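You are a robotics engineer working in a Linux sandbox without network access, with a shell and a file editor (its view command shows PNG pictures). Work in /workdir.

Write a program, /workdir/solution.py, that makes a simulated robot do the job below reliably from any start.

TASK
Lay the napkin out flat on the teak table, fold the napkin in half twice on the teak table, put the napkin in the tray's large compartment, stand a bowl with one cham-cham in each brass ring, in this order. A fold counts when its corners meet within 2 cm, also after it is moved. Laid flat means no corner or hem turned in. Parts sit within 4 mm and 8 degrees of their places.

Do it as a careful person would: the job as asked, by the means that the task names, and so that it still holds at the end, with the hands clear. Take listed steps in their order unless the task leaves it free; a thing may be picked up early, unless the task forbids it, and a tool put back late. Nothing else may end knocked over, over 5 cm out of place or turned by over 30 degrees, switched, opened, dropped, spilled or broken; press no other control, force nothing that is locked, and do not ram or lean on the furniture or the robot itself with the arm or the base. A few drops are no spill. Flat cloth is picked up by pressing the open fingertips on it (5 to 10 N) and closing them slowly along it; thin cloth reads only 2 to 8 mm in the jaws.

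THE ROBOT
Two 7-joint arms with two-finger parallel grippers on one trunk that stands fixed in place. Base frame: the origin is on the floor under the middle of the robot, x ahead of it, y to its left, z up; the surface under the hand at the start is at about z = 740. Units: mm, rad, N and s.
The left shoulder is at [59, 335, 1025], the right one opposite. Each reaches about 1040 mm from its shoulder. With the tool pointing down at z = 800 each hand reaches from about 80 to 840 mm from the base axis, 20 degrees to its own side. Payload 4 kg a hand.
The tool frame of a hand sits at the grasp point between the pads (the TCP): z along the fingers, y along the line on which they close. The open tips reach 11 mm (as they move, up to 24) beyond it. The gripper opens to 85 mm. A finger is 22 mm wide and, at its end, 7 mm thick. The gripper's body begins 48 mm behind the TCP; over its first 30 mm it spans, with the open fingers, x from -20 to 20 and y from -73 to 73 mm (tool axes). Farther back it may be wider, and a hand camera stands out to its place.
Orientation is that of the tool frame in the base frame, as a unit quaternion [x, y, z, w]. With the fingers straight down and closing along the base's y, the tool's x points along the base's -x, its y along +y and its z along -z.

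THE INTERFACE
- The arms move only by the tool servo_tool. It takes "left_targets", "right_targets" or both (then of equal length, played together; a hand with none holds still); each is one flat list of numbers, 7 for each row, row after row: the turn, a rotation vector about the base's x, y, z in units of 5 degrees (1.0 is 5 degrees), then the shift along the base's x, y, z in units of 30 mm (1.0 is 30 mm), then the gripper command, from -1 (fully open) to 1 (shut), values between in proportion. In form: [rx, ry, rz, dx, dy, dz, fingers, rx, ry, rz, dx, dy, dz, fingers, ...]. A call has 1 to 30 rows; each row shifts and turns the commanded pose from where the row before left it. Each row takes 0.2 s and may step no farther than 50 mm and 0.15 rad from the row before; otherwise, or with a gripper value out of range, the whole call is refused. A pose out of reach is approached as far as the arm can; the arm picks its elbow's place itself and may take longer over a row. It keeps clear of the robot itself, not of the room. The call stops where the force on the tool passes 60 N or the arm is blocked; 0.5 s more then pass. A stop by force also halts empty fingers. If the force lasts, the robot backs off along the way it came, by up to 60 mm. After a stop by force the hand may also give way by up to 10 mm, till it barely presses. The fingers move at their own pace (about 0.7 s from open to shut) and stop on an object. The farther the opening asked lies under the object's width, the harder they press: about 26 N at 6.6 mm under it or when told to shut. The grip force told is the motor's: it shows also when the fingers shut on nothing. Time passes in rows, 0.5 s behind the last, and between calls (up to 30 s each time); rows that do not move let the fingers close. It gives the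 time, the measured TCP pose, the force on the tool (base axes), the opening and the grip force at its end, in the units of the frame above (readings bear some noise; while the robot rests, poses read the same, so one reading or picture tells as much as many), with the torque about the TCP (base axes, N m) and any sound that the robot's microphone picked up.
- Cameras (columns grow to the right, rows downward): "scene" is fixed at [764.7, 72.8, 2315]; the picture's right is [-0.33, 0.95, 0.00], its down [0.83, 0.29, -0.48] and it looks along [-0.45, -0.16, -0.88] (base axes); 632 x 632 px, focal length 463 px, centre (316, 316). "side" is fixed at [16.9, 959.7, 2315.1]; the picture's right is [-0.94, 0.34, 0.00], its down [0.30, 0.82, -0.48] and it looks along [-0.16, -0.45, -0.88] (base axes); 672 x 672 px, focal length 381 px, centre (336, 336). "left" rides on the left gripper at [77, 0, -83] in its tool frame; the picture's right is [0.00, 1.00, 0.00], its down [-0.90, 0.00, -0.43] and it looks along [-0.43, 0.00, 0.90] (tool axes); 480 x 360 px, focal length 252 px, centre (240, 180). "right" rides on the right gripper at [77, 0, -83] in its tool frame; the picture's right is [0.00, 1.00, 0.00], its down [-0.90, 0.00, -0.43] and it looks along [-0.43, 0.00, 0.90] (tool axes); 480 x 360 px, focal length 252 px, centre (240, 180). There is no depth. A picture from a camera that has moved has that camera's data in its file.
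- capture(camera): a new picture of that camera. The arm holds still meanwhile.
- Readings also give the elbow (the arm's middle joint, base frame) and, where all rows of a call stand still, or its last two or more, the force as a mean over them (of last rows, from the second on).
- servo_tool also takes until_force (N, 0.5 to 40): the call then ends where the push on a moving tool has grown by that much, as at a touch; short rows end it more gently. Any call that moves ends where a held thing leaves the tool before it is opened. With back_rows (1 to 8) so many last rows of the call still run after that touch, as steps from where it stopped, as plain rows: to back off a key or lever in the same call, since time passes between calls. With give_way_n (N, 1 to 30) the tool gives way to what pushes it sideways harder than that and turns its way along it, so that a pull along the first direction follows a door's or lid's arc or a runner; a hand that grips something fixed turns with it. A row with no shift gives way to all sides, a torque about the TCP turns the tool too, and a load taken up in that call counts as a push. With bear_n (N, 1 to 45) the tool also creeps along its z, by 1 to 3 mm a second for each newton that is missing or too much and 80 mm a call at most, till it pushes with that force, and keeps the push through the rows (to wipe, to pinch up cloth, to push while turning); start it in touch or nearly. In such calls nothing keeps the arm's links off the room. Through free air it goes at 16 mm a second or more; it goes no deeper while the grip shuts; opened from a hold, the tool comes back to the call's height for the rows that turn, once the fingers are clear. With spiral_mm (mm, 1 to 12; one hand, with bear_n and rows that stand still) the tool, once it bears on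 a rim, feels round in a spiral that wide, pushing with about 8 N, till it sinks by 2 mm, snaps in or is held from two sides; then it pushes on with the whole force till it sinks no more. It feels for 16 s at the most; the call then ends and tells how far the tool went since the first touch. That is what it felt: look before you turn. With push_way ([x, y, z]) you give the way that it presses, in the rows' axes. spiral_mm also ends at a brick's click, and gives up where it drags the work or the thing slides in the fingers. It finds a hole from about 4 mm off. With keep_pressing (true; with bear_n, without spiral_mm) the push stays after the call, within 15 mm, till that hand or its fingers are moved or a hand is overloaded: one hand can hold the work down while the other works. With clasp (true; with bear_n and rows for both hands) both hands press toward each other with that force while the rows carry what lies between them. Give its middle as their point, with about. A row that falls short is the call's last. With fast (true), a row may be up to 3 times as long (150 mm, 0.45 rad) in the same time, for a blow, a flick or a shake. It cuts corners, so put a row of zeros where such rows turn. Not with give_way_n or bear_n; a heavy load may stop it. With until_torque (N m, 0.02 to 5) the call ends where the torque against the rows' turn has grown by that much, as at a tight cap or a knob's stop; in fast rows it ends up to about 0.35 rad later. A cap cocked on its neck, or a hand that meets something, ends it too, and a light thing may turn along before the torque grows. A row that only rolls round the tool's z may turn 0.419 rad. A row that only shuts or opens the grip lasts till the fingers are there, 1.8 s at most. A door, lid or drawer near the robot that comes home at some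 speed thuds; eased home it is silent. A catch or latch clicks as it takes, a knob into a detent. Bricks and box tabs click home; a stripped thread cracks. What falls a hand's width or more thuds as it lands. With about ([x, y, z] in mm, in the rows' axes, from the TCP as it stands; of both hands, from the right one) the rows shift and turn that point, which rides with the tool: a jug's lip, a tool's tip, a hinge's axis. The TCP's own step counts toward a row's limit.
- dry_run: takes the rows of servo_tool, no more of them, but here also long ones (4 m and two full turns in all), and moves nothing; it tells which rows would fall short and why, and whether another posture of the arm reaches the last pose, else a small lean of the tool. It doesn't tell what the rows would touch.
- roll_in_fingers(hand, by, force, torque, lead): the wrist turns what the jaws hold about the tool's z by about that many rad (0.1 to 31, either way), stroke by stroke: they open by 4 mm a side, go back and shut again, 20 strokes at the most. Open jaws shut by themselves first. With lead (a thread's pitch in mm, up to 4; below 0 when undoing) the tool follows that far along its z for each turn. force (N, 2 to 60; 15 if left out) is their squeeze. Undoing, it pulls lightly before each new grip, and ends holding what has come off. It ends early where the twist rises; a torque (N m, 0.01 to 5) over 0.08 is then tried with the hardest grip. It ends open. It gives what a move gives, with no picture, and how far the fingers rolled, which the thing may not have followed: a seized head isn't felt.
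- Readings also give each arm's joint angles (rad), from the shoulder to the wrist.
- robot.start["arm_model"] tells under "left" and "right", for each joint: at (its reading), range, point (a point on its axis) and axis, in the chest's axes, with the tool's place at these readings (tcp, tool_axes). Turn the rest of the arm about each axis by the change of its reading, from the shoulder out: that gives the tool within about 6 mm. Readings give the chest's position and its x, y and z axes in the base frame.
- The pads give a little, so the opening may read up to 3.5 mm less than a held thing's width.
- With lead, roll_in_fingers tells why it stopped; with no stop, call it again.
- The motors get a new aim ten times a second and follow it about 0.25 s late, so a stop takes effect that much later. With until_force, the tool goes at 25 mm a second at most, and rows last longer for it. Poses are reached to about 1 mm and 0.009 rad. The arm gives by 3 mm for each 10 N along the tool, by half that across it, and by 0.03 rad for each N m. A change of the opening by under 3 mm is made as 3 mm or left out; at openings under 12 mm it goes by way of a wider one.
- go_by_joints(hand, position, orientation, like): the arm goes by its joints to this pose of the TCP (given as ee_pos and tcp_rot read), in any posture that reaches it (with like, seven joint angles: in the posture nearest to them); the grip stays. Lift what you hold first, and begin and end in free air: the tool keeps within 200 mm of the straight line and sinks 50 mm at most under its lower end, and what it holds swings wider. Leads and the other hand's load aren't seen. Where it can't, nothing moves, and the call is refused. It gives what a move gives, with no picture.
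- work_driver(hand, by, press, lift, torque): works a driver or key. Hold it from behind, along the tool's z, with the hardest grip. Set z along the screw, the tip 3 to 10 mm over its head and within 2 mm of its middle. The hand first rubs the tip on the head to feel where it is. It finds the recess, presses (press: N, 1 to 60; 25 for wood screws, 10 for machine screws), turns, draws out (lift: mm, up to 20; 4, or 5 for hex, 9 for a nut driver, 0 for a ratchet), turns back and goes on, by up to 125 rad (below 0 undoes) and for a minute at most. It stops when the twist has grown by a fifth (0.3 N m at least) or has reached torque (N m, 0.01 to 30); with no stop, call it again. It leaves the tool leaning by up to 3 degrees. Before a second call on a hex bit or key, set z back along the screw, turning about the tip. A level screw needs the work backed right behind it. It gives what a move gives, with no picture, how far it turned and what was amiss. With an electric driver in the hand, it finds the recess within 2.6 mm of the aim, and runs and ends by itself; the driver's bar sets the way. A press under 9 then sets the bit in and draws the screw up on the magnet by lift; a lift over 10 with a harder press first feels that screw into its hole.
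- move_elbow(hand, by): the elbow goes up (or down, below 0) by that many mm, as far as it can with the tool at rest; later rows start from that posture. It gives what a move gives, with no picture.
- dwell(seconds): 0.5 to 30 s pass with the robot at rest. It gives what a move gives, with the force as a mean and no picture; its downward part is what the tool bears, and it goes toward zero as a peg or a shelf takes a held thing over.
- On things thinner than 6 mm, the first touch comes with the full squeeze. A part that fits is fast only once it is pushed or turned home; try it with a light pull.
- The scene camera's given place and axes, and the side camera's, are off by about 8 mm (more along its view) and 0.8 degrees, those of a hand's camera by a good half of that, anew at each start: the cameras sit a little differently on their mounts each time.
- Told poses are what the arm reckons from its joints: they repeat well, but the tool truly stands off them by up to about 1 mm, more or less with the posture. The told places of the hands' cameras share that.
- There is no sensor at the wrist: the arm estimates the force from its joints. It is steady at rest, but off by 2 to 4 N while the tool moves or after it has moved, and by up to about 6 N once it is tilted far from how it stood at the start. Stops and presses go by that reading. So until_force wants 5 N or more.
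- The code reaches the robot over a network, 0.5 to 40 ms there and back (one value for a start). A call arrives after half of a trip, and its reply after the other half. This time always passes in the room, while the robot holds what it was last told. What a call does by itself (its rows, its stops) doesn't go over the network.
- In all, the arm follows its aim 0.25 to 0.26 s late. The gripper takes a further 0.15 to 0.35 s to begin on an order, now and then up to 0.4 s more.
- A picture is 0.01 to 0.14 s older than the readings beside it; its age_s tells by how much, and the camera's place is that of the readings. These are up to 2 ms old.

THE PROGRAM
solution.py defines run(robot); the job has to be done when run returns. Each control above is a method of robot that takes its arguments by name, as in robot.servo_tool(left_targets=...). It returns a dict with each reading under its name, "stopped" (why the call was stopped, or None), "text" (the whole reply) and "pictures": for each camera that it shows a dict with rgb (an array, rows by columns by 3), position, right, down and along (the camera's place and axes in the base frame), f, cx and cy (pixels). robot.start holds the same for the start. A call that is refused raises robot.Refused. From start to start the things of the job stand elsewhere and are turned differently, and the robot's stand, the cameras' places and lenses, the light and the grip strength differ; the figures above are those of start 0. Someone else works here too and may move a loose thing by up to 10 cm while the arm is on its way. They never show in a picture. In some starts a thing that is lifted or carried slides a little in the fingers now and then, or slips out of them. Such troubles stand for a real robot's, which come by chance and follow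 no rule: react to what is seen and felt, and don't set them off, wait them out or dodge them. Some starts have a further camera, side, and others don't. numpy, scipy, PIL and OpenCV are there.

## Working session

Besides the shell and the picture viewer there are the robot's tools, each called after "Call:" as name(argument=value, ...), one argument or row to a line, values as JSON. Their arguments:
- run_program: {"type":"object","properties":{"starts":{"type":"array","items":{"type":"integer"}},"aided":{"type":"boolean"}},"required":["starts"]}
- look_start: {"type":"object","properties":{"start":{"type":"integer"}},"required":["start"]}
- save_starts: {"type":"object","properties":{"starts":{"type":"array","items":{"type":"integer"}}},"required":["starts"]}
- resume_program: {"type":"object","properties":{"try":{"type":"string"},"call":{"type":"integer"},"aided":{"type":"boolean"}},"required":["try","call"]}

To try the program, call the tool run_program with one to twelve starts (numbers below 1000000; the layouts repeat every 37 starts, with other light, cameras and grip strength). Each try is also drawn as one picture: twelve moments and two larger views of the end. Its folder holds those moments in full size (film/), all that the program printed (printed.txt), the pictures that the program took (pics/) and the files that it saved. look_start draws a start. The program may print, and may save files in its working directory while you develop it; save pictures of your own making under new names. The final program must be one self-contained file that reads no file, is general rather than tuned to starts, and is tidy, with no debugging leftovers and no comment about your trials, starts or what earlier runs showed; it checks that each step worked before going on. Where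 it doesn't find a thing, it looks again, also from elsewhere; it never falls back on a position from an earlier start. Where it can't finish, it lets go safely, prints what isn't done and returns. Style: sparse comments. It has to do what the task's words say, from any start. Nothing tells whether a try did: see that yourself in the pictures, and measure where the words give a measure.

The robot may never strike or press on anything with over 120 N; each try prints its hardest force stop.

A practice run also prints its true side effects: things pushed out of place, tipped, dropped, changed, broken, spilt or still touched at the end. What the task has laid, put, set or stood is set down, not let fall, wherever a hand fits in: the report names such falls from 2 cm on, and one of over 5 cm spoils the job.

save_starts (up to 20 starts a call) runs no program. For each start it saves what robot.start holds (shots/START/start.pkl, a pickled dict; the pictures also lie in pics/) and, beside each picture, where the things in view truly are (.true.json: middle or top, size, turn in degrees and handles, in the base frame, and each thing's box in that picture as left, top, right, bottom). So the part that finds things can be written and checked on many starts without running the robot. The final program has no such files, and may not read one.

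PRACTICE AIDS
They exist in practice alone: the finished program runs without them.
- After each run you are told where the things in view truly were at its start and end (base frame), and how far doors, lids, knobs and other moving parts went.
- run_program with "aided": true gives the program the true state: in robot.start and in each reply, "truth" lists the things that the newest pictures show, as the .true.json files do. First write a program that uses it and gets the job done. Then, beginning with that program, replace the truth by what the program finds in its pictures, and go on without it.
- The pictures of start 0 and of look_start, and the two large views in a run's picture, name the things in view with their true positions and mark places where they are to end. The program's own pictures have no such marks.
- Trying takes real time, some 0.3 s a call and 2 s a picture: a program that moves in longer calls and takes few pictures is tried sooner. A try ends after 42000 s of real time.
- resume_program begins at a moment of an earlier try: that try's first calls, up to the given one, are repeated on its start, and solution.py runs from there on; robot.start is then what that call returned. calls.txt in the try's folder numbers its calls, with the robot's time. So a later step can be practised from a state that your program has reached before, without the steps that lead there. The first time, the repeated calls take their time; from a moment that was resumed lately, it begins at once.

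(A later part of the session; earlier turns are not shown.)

Call:
run_program(
  starts=[703,704,705,706,707,709,710,713,716,724,725,726],
  aided=true,
)

```text
start 703: the program ran to its end; ended at 312 s after 151 calls; force stops 0; side effects: none; picture: runs/085_start703/film.png
truly, at the start (base frame, mm): napkin middle [503.0, -54.0, 763.0], its own corners [[580.0, -128.0, 741.0], [569.0, -22.0, 741.0], [517.0, 51.0, 741.0], [397.0, -135.0, 741.0]], 28% lying open; teak table top [633.0, -42.0, 740.0], turned 90.0 degrees; tray's large compartment top [584.0, -350.0, 744.0], turned 90.0 degrees; steel katori bowl middle [538.0, 360.0, 754.0], turned -87.0 degrees; coconut cham-cham middle [681.0, 274.0, 755.0], turned 168.0 degrees; steel katori bowl middle [400.0, 164.0, 754.0], turned -166.0 degrees; coconut cham-cham middle [670.0, 220.0, 755.0], turned 168.0 degrees; sweets plate middle [675.0, 247.0, 748.0], turned 78.0 degrees; teal tray middle [533.0, -350.0, 749.0], turned -90.0 degrees; large brass crown middle [555.0, 555.0, 747.0], turned -90.0 degrees; chrome bezel middle [665.0, 522.0, 743.0], turned -90.0 degrees
truly, at the end (base frame, mm): napkin middle [585.0, -357.0, 749.0], its own corners [[525.0, -263.0, 745.0], [520.0, -273.0, 745.0], [517.0, -289.0, 748.0], [616.0, -430.0, 778.0]], 25% lying open; teak table top [633.0, -42.0, 740.0], turned 90.0 degrees; tray's large compartment top [584.0, -350.0, 744.0], turned 90.0 degrees; steel katori bowl middle [538.0, 360.0, 754.0], turned -87.0 degrees; coconut cham-cham middle [681.0, 274.0, 755.0], turned 168.0 degrees; steel katori bowl middle [400.0, 164.0, 754.0], turned -166.0 degrees; coconut cham-cham middle [670.0, 220.0, 755.0], turned 168.0 degrees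; burner body middle [555.0, 675.0, 754.0], turned -90.0 degrees; large brass crown middle [555.0, 555.0, 747.0], turned -90.0 degrees

start 704: the program ran to its end; ended at 315 s after 157 calls; force stops 0; side effects: none; picture: runs/085_start704/film.png
truly, at the start (base frame, mm): napkin middle [558.0, -28.0, 768.0], its own corners [[661.0, -33.0, 741.0], [591.0, 54.0, 741.0], [510.0, 58.0, 741.0], [485.0, -127.0, 741.0]], 23% lying open; teak table top [683.0, 8.0, 740.0], turned 90.0 degrees; tray's large compartment top [634.0, -300.0, 744.0], turned 90.0 degrees; steel katori bowl middle [475.0, 394.0, 754.0], turned 109.0 degrees; coconut cham-cham middle [708.0, 294.0, 755.0], turned -160.0 degrees; steel katori bowl middle [500.0, 271.0, 754.0], turned -52.0 degrees; coconut cham-cham middle [727.0, 242.0, 755.0], turned -160.0 degrees; teal tray middle [583.0, -300.0, 749.0], turned -90.0 degrees; sweets plate middle [717.0, 268.0, 748.0], turned 110.0 degrees
truly, at the end (base frame, mm): napkin middle [617.0, -309.0, 748.0], its own corners [[535.0, -252.0, 755.0], [551.0, -239.0, 745.0], [539.0, -238.0, 745.0], [542.0, -240.0, 759.0]], 25% lying open; teak table top [683.0, 8.0, 740.0], turned 90.0 degrees; tray's large compartment top [634.0, -300.0, 744.0], turned 90.0 degrees; steel katori bowl middle [475.0, 394.0, 754.0], turned 109.0 degrees; coconut cham-cham middle [708.0, 294.0, 755.0], turned -160.0 degrees; steel katori bowl middle [500.0, 271.0, 754.0], turned -52.0 degrees; coconut cham-cham middle [727.0, 242.0, 755.0], turned -160.0 degrees; large brass crown middle [605.0, 605.0, 747.0], turned -90.0 degrees; burner body middle [605.0, 725.0, 754.0], turned -90.0 degrees

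start 705: the program ran to its end; ended at 323 s after 148 calls; force stops 0; side effects: none; picture: runs/085_start705/film.png
truly, at the start (base frame, mm): napkin middle [533.0, -121.0, 766.0], its own corners [[630.0, -144.0, 741.0], [563.0, -73.0, 741.0], [528.0, -31.0, 741.0], [452.0, -220.0, 741.0]], 25% lying open; teak table top [583.0, -142.0, 740.0], turned 90.0 degrees; tray's large compartment top [534.0, -450.0, 744.0], turned 90.0 degrees; steel katori bowl middle [398.0, 240.0, 754.0], turned 144.0 degrees; coconut cham-cham middle [613.0, 136.0, 755.0], turned 157.0 degrees; steel katori bowl middle [408.0, 67.0, 754.0], turned 107.0 degrees; coconut cham-cham middle [592.0, 86.0, 755.0], turned 157.0 degrees; sweets plate middle [602.0, 111.0, 748.0], turned 67.0 degrees; teal tray middle [483.0, -450.0, 749.0], turned -90.0 degrees; chrome bezel middle [615.0, 422.0, 743.0], turned -90.0 degrees; large brass crown middle [505.0, 455.0, 747.0], turned -90.0 degrees; stove knob middle [705.0, 425.0, 751.0], turned -55.0 degrees
truly, at the end (base frame, mm): napkin middle [526.0, -442.0, 748.0], its own corners [[493.0, -346.0, 764.0], [463.0, -367.0, 745.0], [462.0, -360.0, 745.0], [489.0, -380.0, 754.0]], 26% lying open; teak table top [583.0, -142.0, 740.0], turned 90.0 degrees; tray's large compartment top [534.0, -450.0, 744.0], turned 90.0 degrees; steel katori bowl middle [398.0, 240.0, 754.0], turned 144.0 degrees; coconut cham-cham middle [613.0, 136.0, 755.0], turned 157.0 degrees; steel katori bowl middle [408.0, 67.0, 754.0], turned 107.0 degrees; coconut cham-cham middle [592.0, 86.0, 755.0], turned 157.0 degrees; burner body middle [505.0, 575.0, 754.0], turned -90.0 degrees; teal tray middle [483.0, -450.0, 749.0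], turned -90.0 degrees; large brass crown middle [505.0, 455.0, 747.0], turned -90.0 degrees; table stove middle [585.0, 760.0, 775.0], turned -90.0 degrees

start 706: the program ran to its end; ended at 230 s after 122 calls; force stops 0; side effects: none; picture: runs/085_start706/film.png
truly, at the start (base frame, mm): napkin middle [395.0, 90.0, 767.0], its own corners [[482.0, 33.0, 741.0], [439.0, 132.0, 742.0], [392.0, 205.0, 741.0], [290.0, 13.0, 741.0]], 26% lying open; teak table top [483.0, 8.0, 740.0], turned 90.0 degrees; tray's large compartment top [434.0, -300.0, 744.0], turned 90.0 degrees; steel katori bowl middle [268.0, 447.0, 754.0], turned 66.0 degrees; coconut cham-cham middle [456.0, 315.0, 755.0], turned -176.0 degrees; steel katori bowl middle [279.0, 324.0, 754.0], turned 40.0 degrees; coconut cham-cham middle [460.0, 260.0, 755.0], turned -176.0 degrees; sweets plate middle [458.0, 287.0, 748.0], turned 94.0 degrees; teal tray middle [383.0, -300.0, 749.0], turned -90.0 degrees; chrome bezel middle [515.0, 572.0, 743.0], turned -90.0 degrees; large brass crown middle [405.0, 605.0, 747.0], turned -90.0 degrees
truly, at the end (base frame, mm): napkin middle [454.0, -304.0, 748.0], its own corners [[399.0, -224.0, 745.0], [399.0, -226.0, 746.0], [406.0, -198.0, 759.0], [404.0, -222.0, 757.0]], 27% lying open; teak table top [483.0, 8.0, 740.0], turned 90.0 degrees; tray's large compartment top [434.0, -300.0, 744.0], turned 90.0 degrees; steel katori bowl middle [268.0, 447.0, 754.0], turned 66.0 degrees; coconut cham-cham middle [456.0, 315.0, 755.0], turned -176.0 degrees; steel katori bowl middle [279.0, 324.0, 754.0], turned 40.0 degrees; coconut cham-cham middle [460.0, 260.0, 755.0], turned -176.0 degrees; large brass crown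 middle [405.0, 605.0, 747.0], turned -90.0 degrees; burner body middle [405.0, 725.0, 754.0], turned -90.0 degrees; chrome bezel middle [515.0, 572.0, 743.0], turned -90.0 degrees; blue spill dish middle [552.0, 700.0, 747.0], turned -90.0 degrees; stove knob middle [605.0, 575.0, 751.0], turned -55.0 degrees; table stove middle [485.0, 910.0, 775.0], turned -90.0 degrees; teal tray middle [383.0, -300.0, 749.0], turned -90.0 degrees
Trying again: the napkin does not lie as it should
Trying again: enough
Trying again: enough
Trying again: enough
Not done: the napkin is not folded twice and in the tray

start 707: the program ran to its end; ended at 191 s after 108 calls; force stops 0; side effects: none; picture: runs/085_start707/film.png
truly, at the start (base frame, mm): napkin middle [547.0, -13.0, 762.0], its own corners [[648.0, -47.0, 741.0], [593.0, 40.0, 741.0], [534.0, 83.0, 744.0], [469.0, -113.0, 741.0]], 24% lying open; teak table top [583.0, -42.0, 740.0], turned 90.0 degrees; tray's large compartment top [534.0, -350.0, 744.0], turned 90.0 degrees; steel katori bowl middle [406.0, 364.0, 754.0], turned -136.0 degrees; coconut cham-cham middle [624.0, 197.0, 755.0], turned 152.0 degrees; steel katori bowl middle [365.0, 187.0, 754.0], turned -142.0 degrees; coconut cham-cham middle [598.0, 149.0, 755.0], turned 152.0 degrees; sweets plate middle [611.0, 173.0, 748.0], turned 62.0 degrees; teal tray middle [483.0, -350.0, 749.0], turned -90.0 degrees; large brass crown middle [505.0, 555.0, 747.0], turned -90.0 degrees; chrome bezel middle [615.0, 522.0, 743.0], turned -90.0 degrees; stove knob middle [705.0, 525.0, 751.0], turned -55.0 degrees
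truly, at the end (base frame, mm): napkin middle [551.0, -114.0, 746.0], its own corners [[499.0, -22.0, 741.0], [484.0, -29.0, 741.0], [476.0, -67.0, 748.0], [592.0, -191.0, 769.0]], 25% lying open; teak table top [583.0, -42.0, 740.0], turned 90.0 degrees; tray's large compartment top [534.0, -350.0, 744.0], turned 90.0 degrees; steel katori bowl middle [406.0, 364.0, 754.0], turned -136.0 degrees; coconut cham-cham middle [624.0, 197.0, 755.0], turned 152.0 degrees; steel katori bowl middle [365.0, 187.0, 754.0], turned -142.0 degrees; coconut cham-cham middle [598.0, 149.0, 755.0], turned 152.0 degrees; burner body middle [505.0, 675.0, 754.0], turned -90.0 degrees; large brass crown middle [505.0, 555.0, 747.0], turned -90.0 degrees; teal tray middle [483.0, -350.0, 749.0], turned -90.0 degrees; chrome bezel middle [615.0, 522.0, 743.0], turned -90.0 degrees
Trying again: the fingers do not hold the cloth
Trying again: the fingers do not hold the cloth
Trying again: the fingers do not hold the cloth
Trying again: the napkin does not lie as it should
Trying again: enough
Trying again: enough
Trying again: enough
Not done: the napkin is not folded twice and in the tray

start 709: the program ran to its end; ended at 210 s after 110 calls; force stops 0; side effects: none; picture: runs/085_start709/film.png
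truly, at the start (base frame, mm): napkin middle [579.0, -140.0, 762.0], its own corners [[669.0, -194.0, 741.0], [622.0, -101.0, 741.0], [579.0, -38.0, 741.0], [483.0, -230.0, 741.0]], 28% lying open; teak table top [633.0, -142.0, 740.0], turned 90.0 degrees; tray's large compartment top [584.0, -450.0, 744.0], turned 90.0 degrees; steel katori bowl middle [438.0, 217.0, 754.0], turned 112.0 degrees; coconut cham-cham middle [629.0, 178.0, 755.0], turned 150.0 degrees; steel katori bowl middle [406.0, 80.0, 754.0], turned -24.0 degrees; coconut cham-cham middle [601.0, 130.0, 755.0], turned 150.0 degrees; sweets plate middle [615.0, 154.0, 748.0], turned 60.0 degrees; large brass crown middle [555.0, 455.0, 747.0], turned -90.0 degrees; chrome bezel middle [665.0, 422.0, 743.0], turned -90.0 degrees; teal tray middle [533.0, -450.0, 749.0], turned -90.0 degrees; stove knob middle [755.0, 425.0, 751.0], turned -55.0 degrees
truly, at the end (base frame, mm): napkin middle [588.0, -460.0, 748.0], its own corners [[519.0, -382.0, 745.0], [520.0, -393.0, 746.0], [532.0, -357.0, 745.0], [586.0, -468.0, 748.0]], 27% lying open; teak table top [633.0, -142.0, 740.0], turned 90.0 degrees; tray's large compartment top [584.0, -450.0, 744.0], turned 90.0 degrees; steel katori bowl middle [438.0, 217.0, 754.0], turned 112.0 degrees; coconut cham-cham middle [629.0, 178.0, 755.0], turned 150.0 degrees; steel katori bowl middle [406.0, 80.0, 754.0], turned -24.0 degrees; coconut cham-cham middle [601.0, 130.0, 755.0], turned 150.0 degrees; burner body middle [555.0, 575.0, 754.0], turned -90.0 degrees; teal tray middle [533.0, -450.0, 749.0], turned -90.0 degrees; large brass crown middle [555.0, 455.0, 747.0], turned -90.0 degrees; table stove middle [635.0, 760.0, 775.0], turned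 -90.0 degrees
Trying again: the napkin does not lie as it should
Trying again: enough
Trying again: enough
Trying again: enough
Not done: the napkin is not folded twice and in the tray

start 710: the program ran to its end; ended at 207 s after 111 calls; force stops 0; side effects: none; picture: runs/085_start710/film.png
truly, at the start (base frame, mm): napkin middle [377.0, -29.0, 766.0], its own corners [[459.0, -96.0, 741.0], [426.0, 4.0, 741.0], [397.0, 89.0, 746.0], [271.0, -101.0, 741.0]], 27% lying open; teak table top [483.0, 8.0, 740.0], turned 90.0 degrees; tray's large compartment top [434.0, -300.0, 744.0], turned 90.0 degrees; steel katori bowl middle [255.0, 422.0, 754.0], turned -137.0 degrees; coconut cham-cham middle [427.0, 290.0, 755.0], turned 157.0 degrees; steel katori bowl middle [242.0, 170.0, 754.0], turned 152.0 degrees; coconut cham-cham middle [405.0, 239.0, 755.0], turned 157.0 degrees; sweets plate middle [416.0, 265.0, 748.0], turned 67.0 degrees; chrome bezel middle [515.0, 572.0, 743.0], turned -90.0 degrees; stove knob middle [605.0, 575.0, 751.0], turned -55.0 degrees; large brass crown middle [405.0, 605.0, 747.0], turned -90.0 degrees; teal tray middle [383.0, -300.0, 749.0], turned -90.0 degrees; blue spill dish middle [552.0, 700.0, 747.0], turned -90.0 degrees
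truly, at the end (base frame, mm): napkin middle [443.0, -322.0, 748.0], its own corners [[365.0, -255.0, 745.0], [367.0, -259.0, 746.0], [372.0, -219.0, 745.0], [455.0, -378.0, 781.0]], 28% lying open; teak table top [483.0, 8.0, 740.0], turned 90.0 degrees; tray's large compartment top [434.0, -300.0, 744.0], turned 90.0 degrees; steel katori bowl middle [255.0, 422.0, 754.0], turned -137.0 degrees; coconut cham-cham middle [427.0, 290.0, 755.0], turned 157.0 degrees; steel katori bowl middle [354.0, 382.0, 754.0], turned 152.0 degrees; coconut cham-cham middle [405.0, 239.0, 755.0], turned 157.0 degrees; large brass crown middle [405.0, 605.0, 747.0], turned -90.0 degrees; burner body middle [405.0, 725.0, 754.0], turned -90.0 degrees; chrome bezel middle [515.0, 572.0, 743.0], turned -90.0 degrees; blue spill dish middle [552.0, 700.0, 747.0], turned -90.0 degrees; stove knob middle [605.0, 575.0, 751.0], turned -55.0 degrees; table stove middle [485.0, 910.0, 775.0], turned -90.0 degrees; teal tray middle [383.0, -300.0, 749.0], turned -90.0 degrees

start 713: the program ran to its end; ended at 212 s after 103 calls; force stops 0; side effects: none; picture: runs/085_start713/film.png
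truly, at the start (base frame, mm): napkin middle [405.0, -20.0, 762.0], its own corners [[484.0, -97.0, 741.0], [465.0, 8.0, 741.0], [429.0, 71.0, 746.0], [280.0, -63.0, 741.0]], 28% lying open; teak table top [533.0, -42.0, 740.0], turned 90.0 degrees; tray's large compartment top [484.0, -350.0, 744.0], turned 90.0 degrees; steel katori bowl middle [297.0, 329.0, 754.0], turned 173.0 degrees; coconut cham-cham middle [468.0, 271.0, 755.0], turned -164.0 degrees; steel katori bowl middle [323.0, 211.0, 754.0], turned -163.0 degrees; coconut cham-cham middle [484.0, 218.0, 755.0], turned -164.0 degrees; sweets plate middle [476.0, 245.0, 748.0], turned 106.0 degrees; teal tray middle [433.0, -350.0, 749.0], turned -90.0 degrees; chrome bezel middle [565.0, 522.0, 743.0], turned -90.0 degrees; large brass crown middle [455.0, 555.0, 747.0], turned -90.0 degrees; stove knob middle [655.0, 525.0, 751.0], turned -55.0 degrees
truly, at the end (base frame, mm): napkin middle [492.0, -359.0, 750.0], its own corners [[423.0, -283.0, 745.0], [409.0, -291.0, 745.0], [430.0, -257.0, 745.0], [448.0, -371.0, 755.0]], 27% lying open; teak table top [533.0, -42.0, 740.0], turned 90.0 degrees; tray's large compartment top [484.0, -350.0, 744.0], turned 90.0 degrees; steel katori bowl middle [297.0, 329.0, 754.0], turned 173.0 degrees; coconut cham-cham middle [468.0, 271.0, 755.0], turned -164.0 degrees; steel katori bowl middle [323.0, 211.0, 754.0], turned -163.0 degrees; coconut cham-cham middle [484.0, 218.0, 755.0], turned -164.0 degrees; burner body middle [455.0, 675.0, 754.0], turned -90.0 degrees; large brass crown middle [455.0, 555.0, 747.0], turned -90.0 degrees; chrome bezel middle [565.0, 522.0, 743.0], turned -90.0 degrees; teal tray middle [433.0, -350.0, 749.0], turned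 -90.0 degrees; blue spill dish middle [602.0, 650.0, 747.0], turned -90.0 degrees; table stove middle [535.0, 860.0, 775.0], turned -90.0 degrees

start 716: the program ran to its end; ended at 245 s after 118 calls; force stops 0; side effects: none; picture: runs/085_start716/film.png
truly, at the start (base frame, mm): napkin middle [624.0, 315.0, 763.0], its own corners [[704.0, 241.0, 741.0], [688.0, 343.0, 740.0], [636.0, 405.0, 741.0], [510.0, 241.0, 741.0]], 30% lying open; teak table top [683.0, 308.0, 740.0], turned 90.0 degrees; tray's large compartment top [634.0, 0.0, 744.0], turned 90.0 degrees; steel katori bowl middle [487.0, 676.0, 754.0], turned 100.0 degrees; coconut cham-cham middle [716.0, 561.0, 755.0], turned -155.0 degrees; steel katori bowl middle [476.0, 558.0, 754.0], turned 179.0 degrees; coconut cham-cham middle [739.0, 511.0, 755.0], turned -155.0 degrees; teal tray middle [583.0, 0.0, 749.0], turned -90.0 degrees; sweets plate middle [727.0, 536.0, 748.0], turned 115.0 degrees
truly, at the end (base frame, mm): napkin middle [629.0, -1.0, 747.0], its own corners [[561.0, 57.0, 745.0], [558.0, 50.0, 745.0], [560.0, 97.0, 747.0], [564.0, 90.0, 748.0]], 28% lying open; teak table top [683.0, 308.0, 740.0], turned 90.0 degrees; tray's large compartment top [634.0, 0.0, 744.0], turned 90.0 degrees; steel katori bowl middle [487.0, 676.0, 754.0], turned 100.0 degrees; coconut cham-cham middle [716.0, 561.0, 755.0], turned -155.0 degrees; steel katori bowl middle [476.0, 558.0, 754.0], turned 179.0 degrees; coconut cham-cham middle [739.0, 511.0, 755.0], turned -155.0 degrees

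start 724: the program ran to its end; ended at 163 s after 79 calls; force stops 0; side effects: none; picture: runs/085_start724/film.png
truly, at the start (base frame, mm): napkin middle [410.0, -228.0, 764.0], its own corners [[496.0, -292.0, 741.0], [470.0, -189.0, 741.0], [443.0, -129.0, 741.0], [284.0, -282.0, 741.0]], 26% lying open; teak table top [533.0, -242.0, 740.0], turned 90.0 degrees; tray's large compartment top [484.0, -550.0, 744.0], turned 90.0 degrees; steel katori bowl middle [335.0, 143.0, 754.0], turned 150.0 degrees; coconut cham-cham middle [548.0, 109.0, 755.0], turned 150.0 degrees; steel katori bowl middle [364.0, -7.0, 754.0], turned -150.0 degrees; coconut cham-cham middle [521.0, 61.0, 755.0], turned 150.0 degrees; teal tray middle [433.0, -550.0, 749.0], turned -90.0 degrees; sweets plate middle [535.0, 85.0, 748.0], turned 60.0 degrees
truly, at the end (base frame, mm): napkin middle [473.0, -311.0, 742.0], its own corners [[306.0, -249.0, 741.0], [622.0, -235.0, 741.0], [629.0, -231.0, 741.0], [315.0, -238.0, 741.0]], 52% lying open; teak table top [533.0, -242.0, 740.0], turned 90.0 degrees; tray's large compartment top [484.0, -550.0, 744.0], turned 90.0 degrees; steel katori bowl middle [335.0, 143.0, 754.0], turned 150.0 degrees; coconut cham-cham middle [548.0, 109.0, 755.0], turned 150.0 degrees; steel katori bowl middle [364.0, -7.0, 754.0], turned -150.0 degrees; coconut cham-cham middle [521.0, 61.0, 755.0], turned 150.0 degrees; teal tray middle [433.0, -550.0, 749.0], turned -90.0 degrees
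Trying again: a hand fell short
Trying again: a hand fell short
Trying again: enough
Trying again: enough
Trying again: enough
Not done: the napkin is not folded twice and in the tray

start 725: the program ran to its end; ended at 154 s after 73 calls; force stops 0; side effects: none; picture: runs/085_start725/film.png
truly, at the start (base frame, mm): napkin middle [686.0, -104.0, 767.0], its own corners [[774.0, -157.0, 741.0], [722.0, -62.0, 740.0], [677.0, -6.0, 741.0], [586.0, -186.0, 748.0]], 24% lying open; teak table top [733.0, -142.0, 740.0], turned 90.0 degrees; tray's large compartment top [684.0, -450.0, 744.0], turned 90.0 degrees; steel katori bowl middle [515.0, 267.0, 754.0], turned -65.0 degrees; coconut cham-cham middle [675.0, 169.0, 755.0], turned -162.0 degrees; steel katori bowl middle [504.0, 80.0, 754.0], turned 83.0 degrees; coconut cham-cham middle [692.0, 117.0, 755.0], turned -162.0 degrees; sweets plate middle [684.0, 143.0, 748.0], turned 108.0 degrees; teal tray middle [633.0, -450.0, 749.0], turned -90.0 degrees; large brass crown middle [655.0, 455.0, 747.0], turned -90.0 degrees; chrome bezel middle [765.0, 422.0, 743.0], turned -90.0 degrees
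truly, at the end (base frame, mm): napkin middle [622.0, -210.0, 742.0], its own corners [[451.0, -146.0, 741.0], [764.0, -127.0, 750.0], [787.0, -147.0, 741.0], [475.0, -137.0, 742.0]], 52% lying open; teak table top [733.0, -142.0, 740.0], turned 90.0 degrees; tray's large compartment top [684.0, -450.0, 744.0], turned 90.0 degrees; steel katori bowl middle [515.0, 267.0, 754.0], turned -65.0 degrees; coconut cham-cham middle [675.0, 169.0, 755.0], turned -162.0 degrees; steel katori bowl middle [504.0, 80.0, 754.0], turned 83.0 degrees; coconut cham-cham middle [692.0, 117.0, 755.0], turned -162.0 degrees
Trying again: the napkin does not lie as it should
Trying again: enough
Trying again: enough
Trying again: enough
Not done: the napkin is not folded twice and in the tray

start 726: the program ran to its end; ended at 319 s after 153 calls; force stops 0; side effects: none; picture: runs/085_start726/film.png
truly, at the start (base frame, mm): napkin middle [549.0, 280.0, 767.0], its own corners [[641.0, 223.0, 741.0], [594.0, 319.0, 741.0], [543.0, 412.0, 741.0], [447.0, 202.0, 741.0]], 29% lying open; teak table top [683.0, 208.0, 740.0], turned 90.0 degrees; tray's large compartment top [634.0, -100.0, 744.0], turned 90.0 degrees; steel katori bowl middle [483.0, 599.0, 754.0], turned 121.0 degrees; coconut cham-cham middle [676.0, 520.0, 755.0], turned 166.0 degrees; steel katori bowl middle [458.0, 464.0, 754.0], turned -112.0 degrees; coconut cham-cham middle [663.0, 467.0, 755.0], turned 166.0 degrees; teal tray middle [583.0, -100.0, 749.0], turned -90.0 degrees; sweets plate middle [669.0, 494.0, 748.0], turned 76.0 degrees; large brass crown middle [605.0, 805.0, 747.0], turned -90.0 degrees
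truly, at the end (base frame, mm): napkin middle [643.0, -108.0, 749.0], its own corners [[574.0, -34.0, 745.0], [576.0, -38.0, 746.0], [586.0, -28.0, 748.0], [650.0, -195.0, 774.0]], 26% lying open; teak table top [683.0, 208.0, 740.0], turned 90.0 degrees; tray's large compartment top [634.0, -100.0, 744.0], turned 90.0 degrees; steel katori bowl middle [483.0, 599.0, 754.0], turned 121.0 degrees; coconut cham-cham middle [676.0, 520.0, 755.0], turned 166.0 degrees; steel katori bowl middle [458.0, 464.0, 754.0], turned -112.0 degrees; coconut cham-cham middle [663.0, 467.0, 755.0], turned 166.0 degrees
```

```bash
cd /workdir; wc -l dev/p*.py dev/tail.py dev/x32.py; ls runs | tail -20
```

```text
   433 dev/p1.py
   392 dev/p1_065.py
   417 dev/p1_071.py
   421 dev/p1_076.py
   359 dev/p1n.py
   186 dev/p2.py
   365 dev/p3.py
   514 dev/p4.py
   293 dev/p4_020.py
   310 dev/p4_028.py
   382 dev/p4_033.py
   403 dev/p4_047.py
   427 dev/p4_048.py
   431 dev/p4_058.py
   447 dev/p4_065.py
   478 dev/p4_071.py
   517 dev/p4_076.py
    67 dev/tail.py
    42 dev/x32.py
  6884 total
077_start697
078_start697
079_start697
080_start697
081_start697
082_start697
083_start697
084_start697
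085_start703
085_start704
085_start705
085_start706
085_start707
085_start709
085_start710
085_start713
085_start716
085_start724
085_start725
085_start726
```

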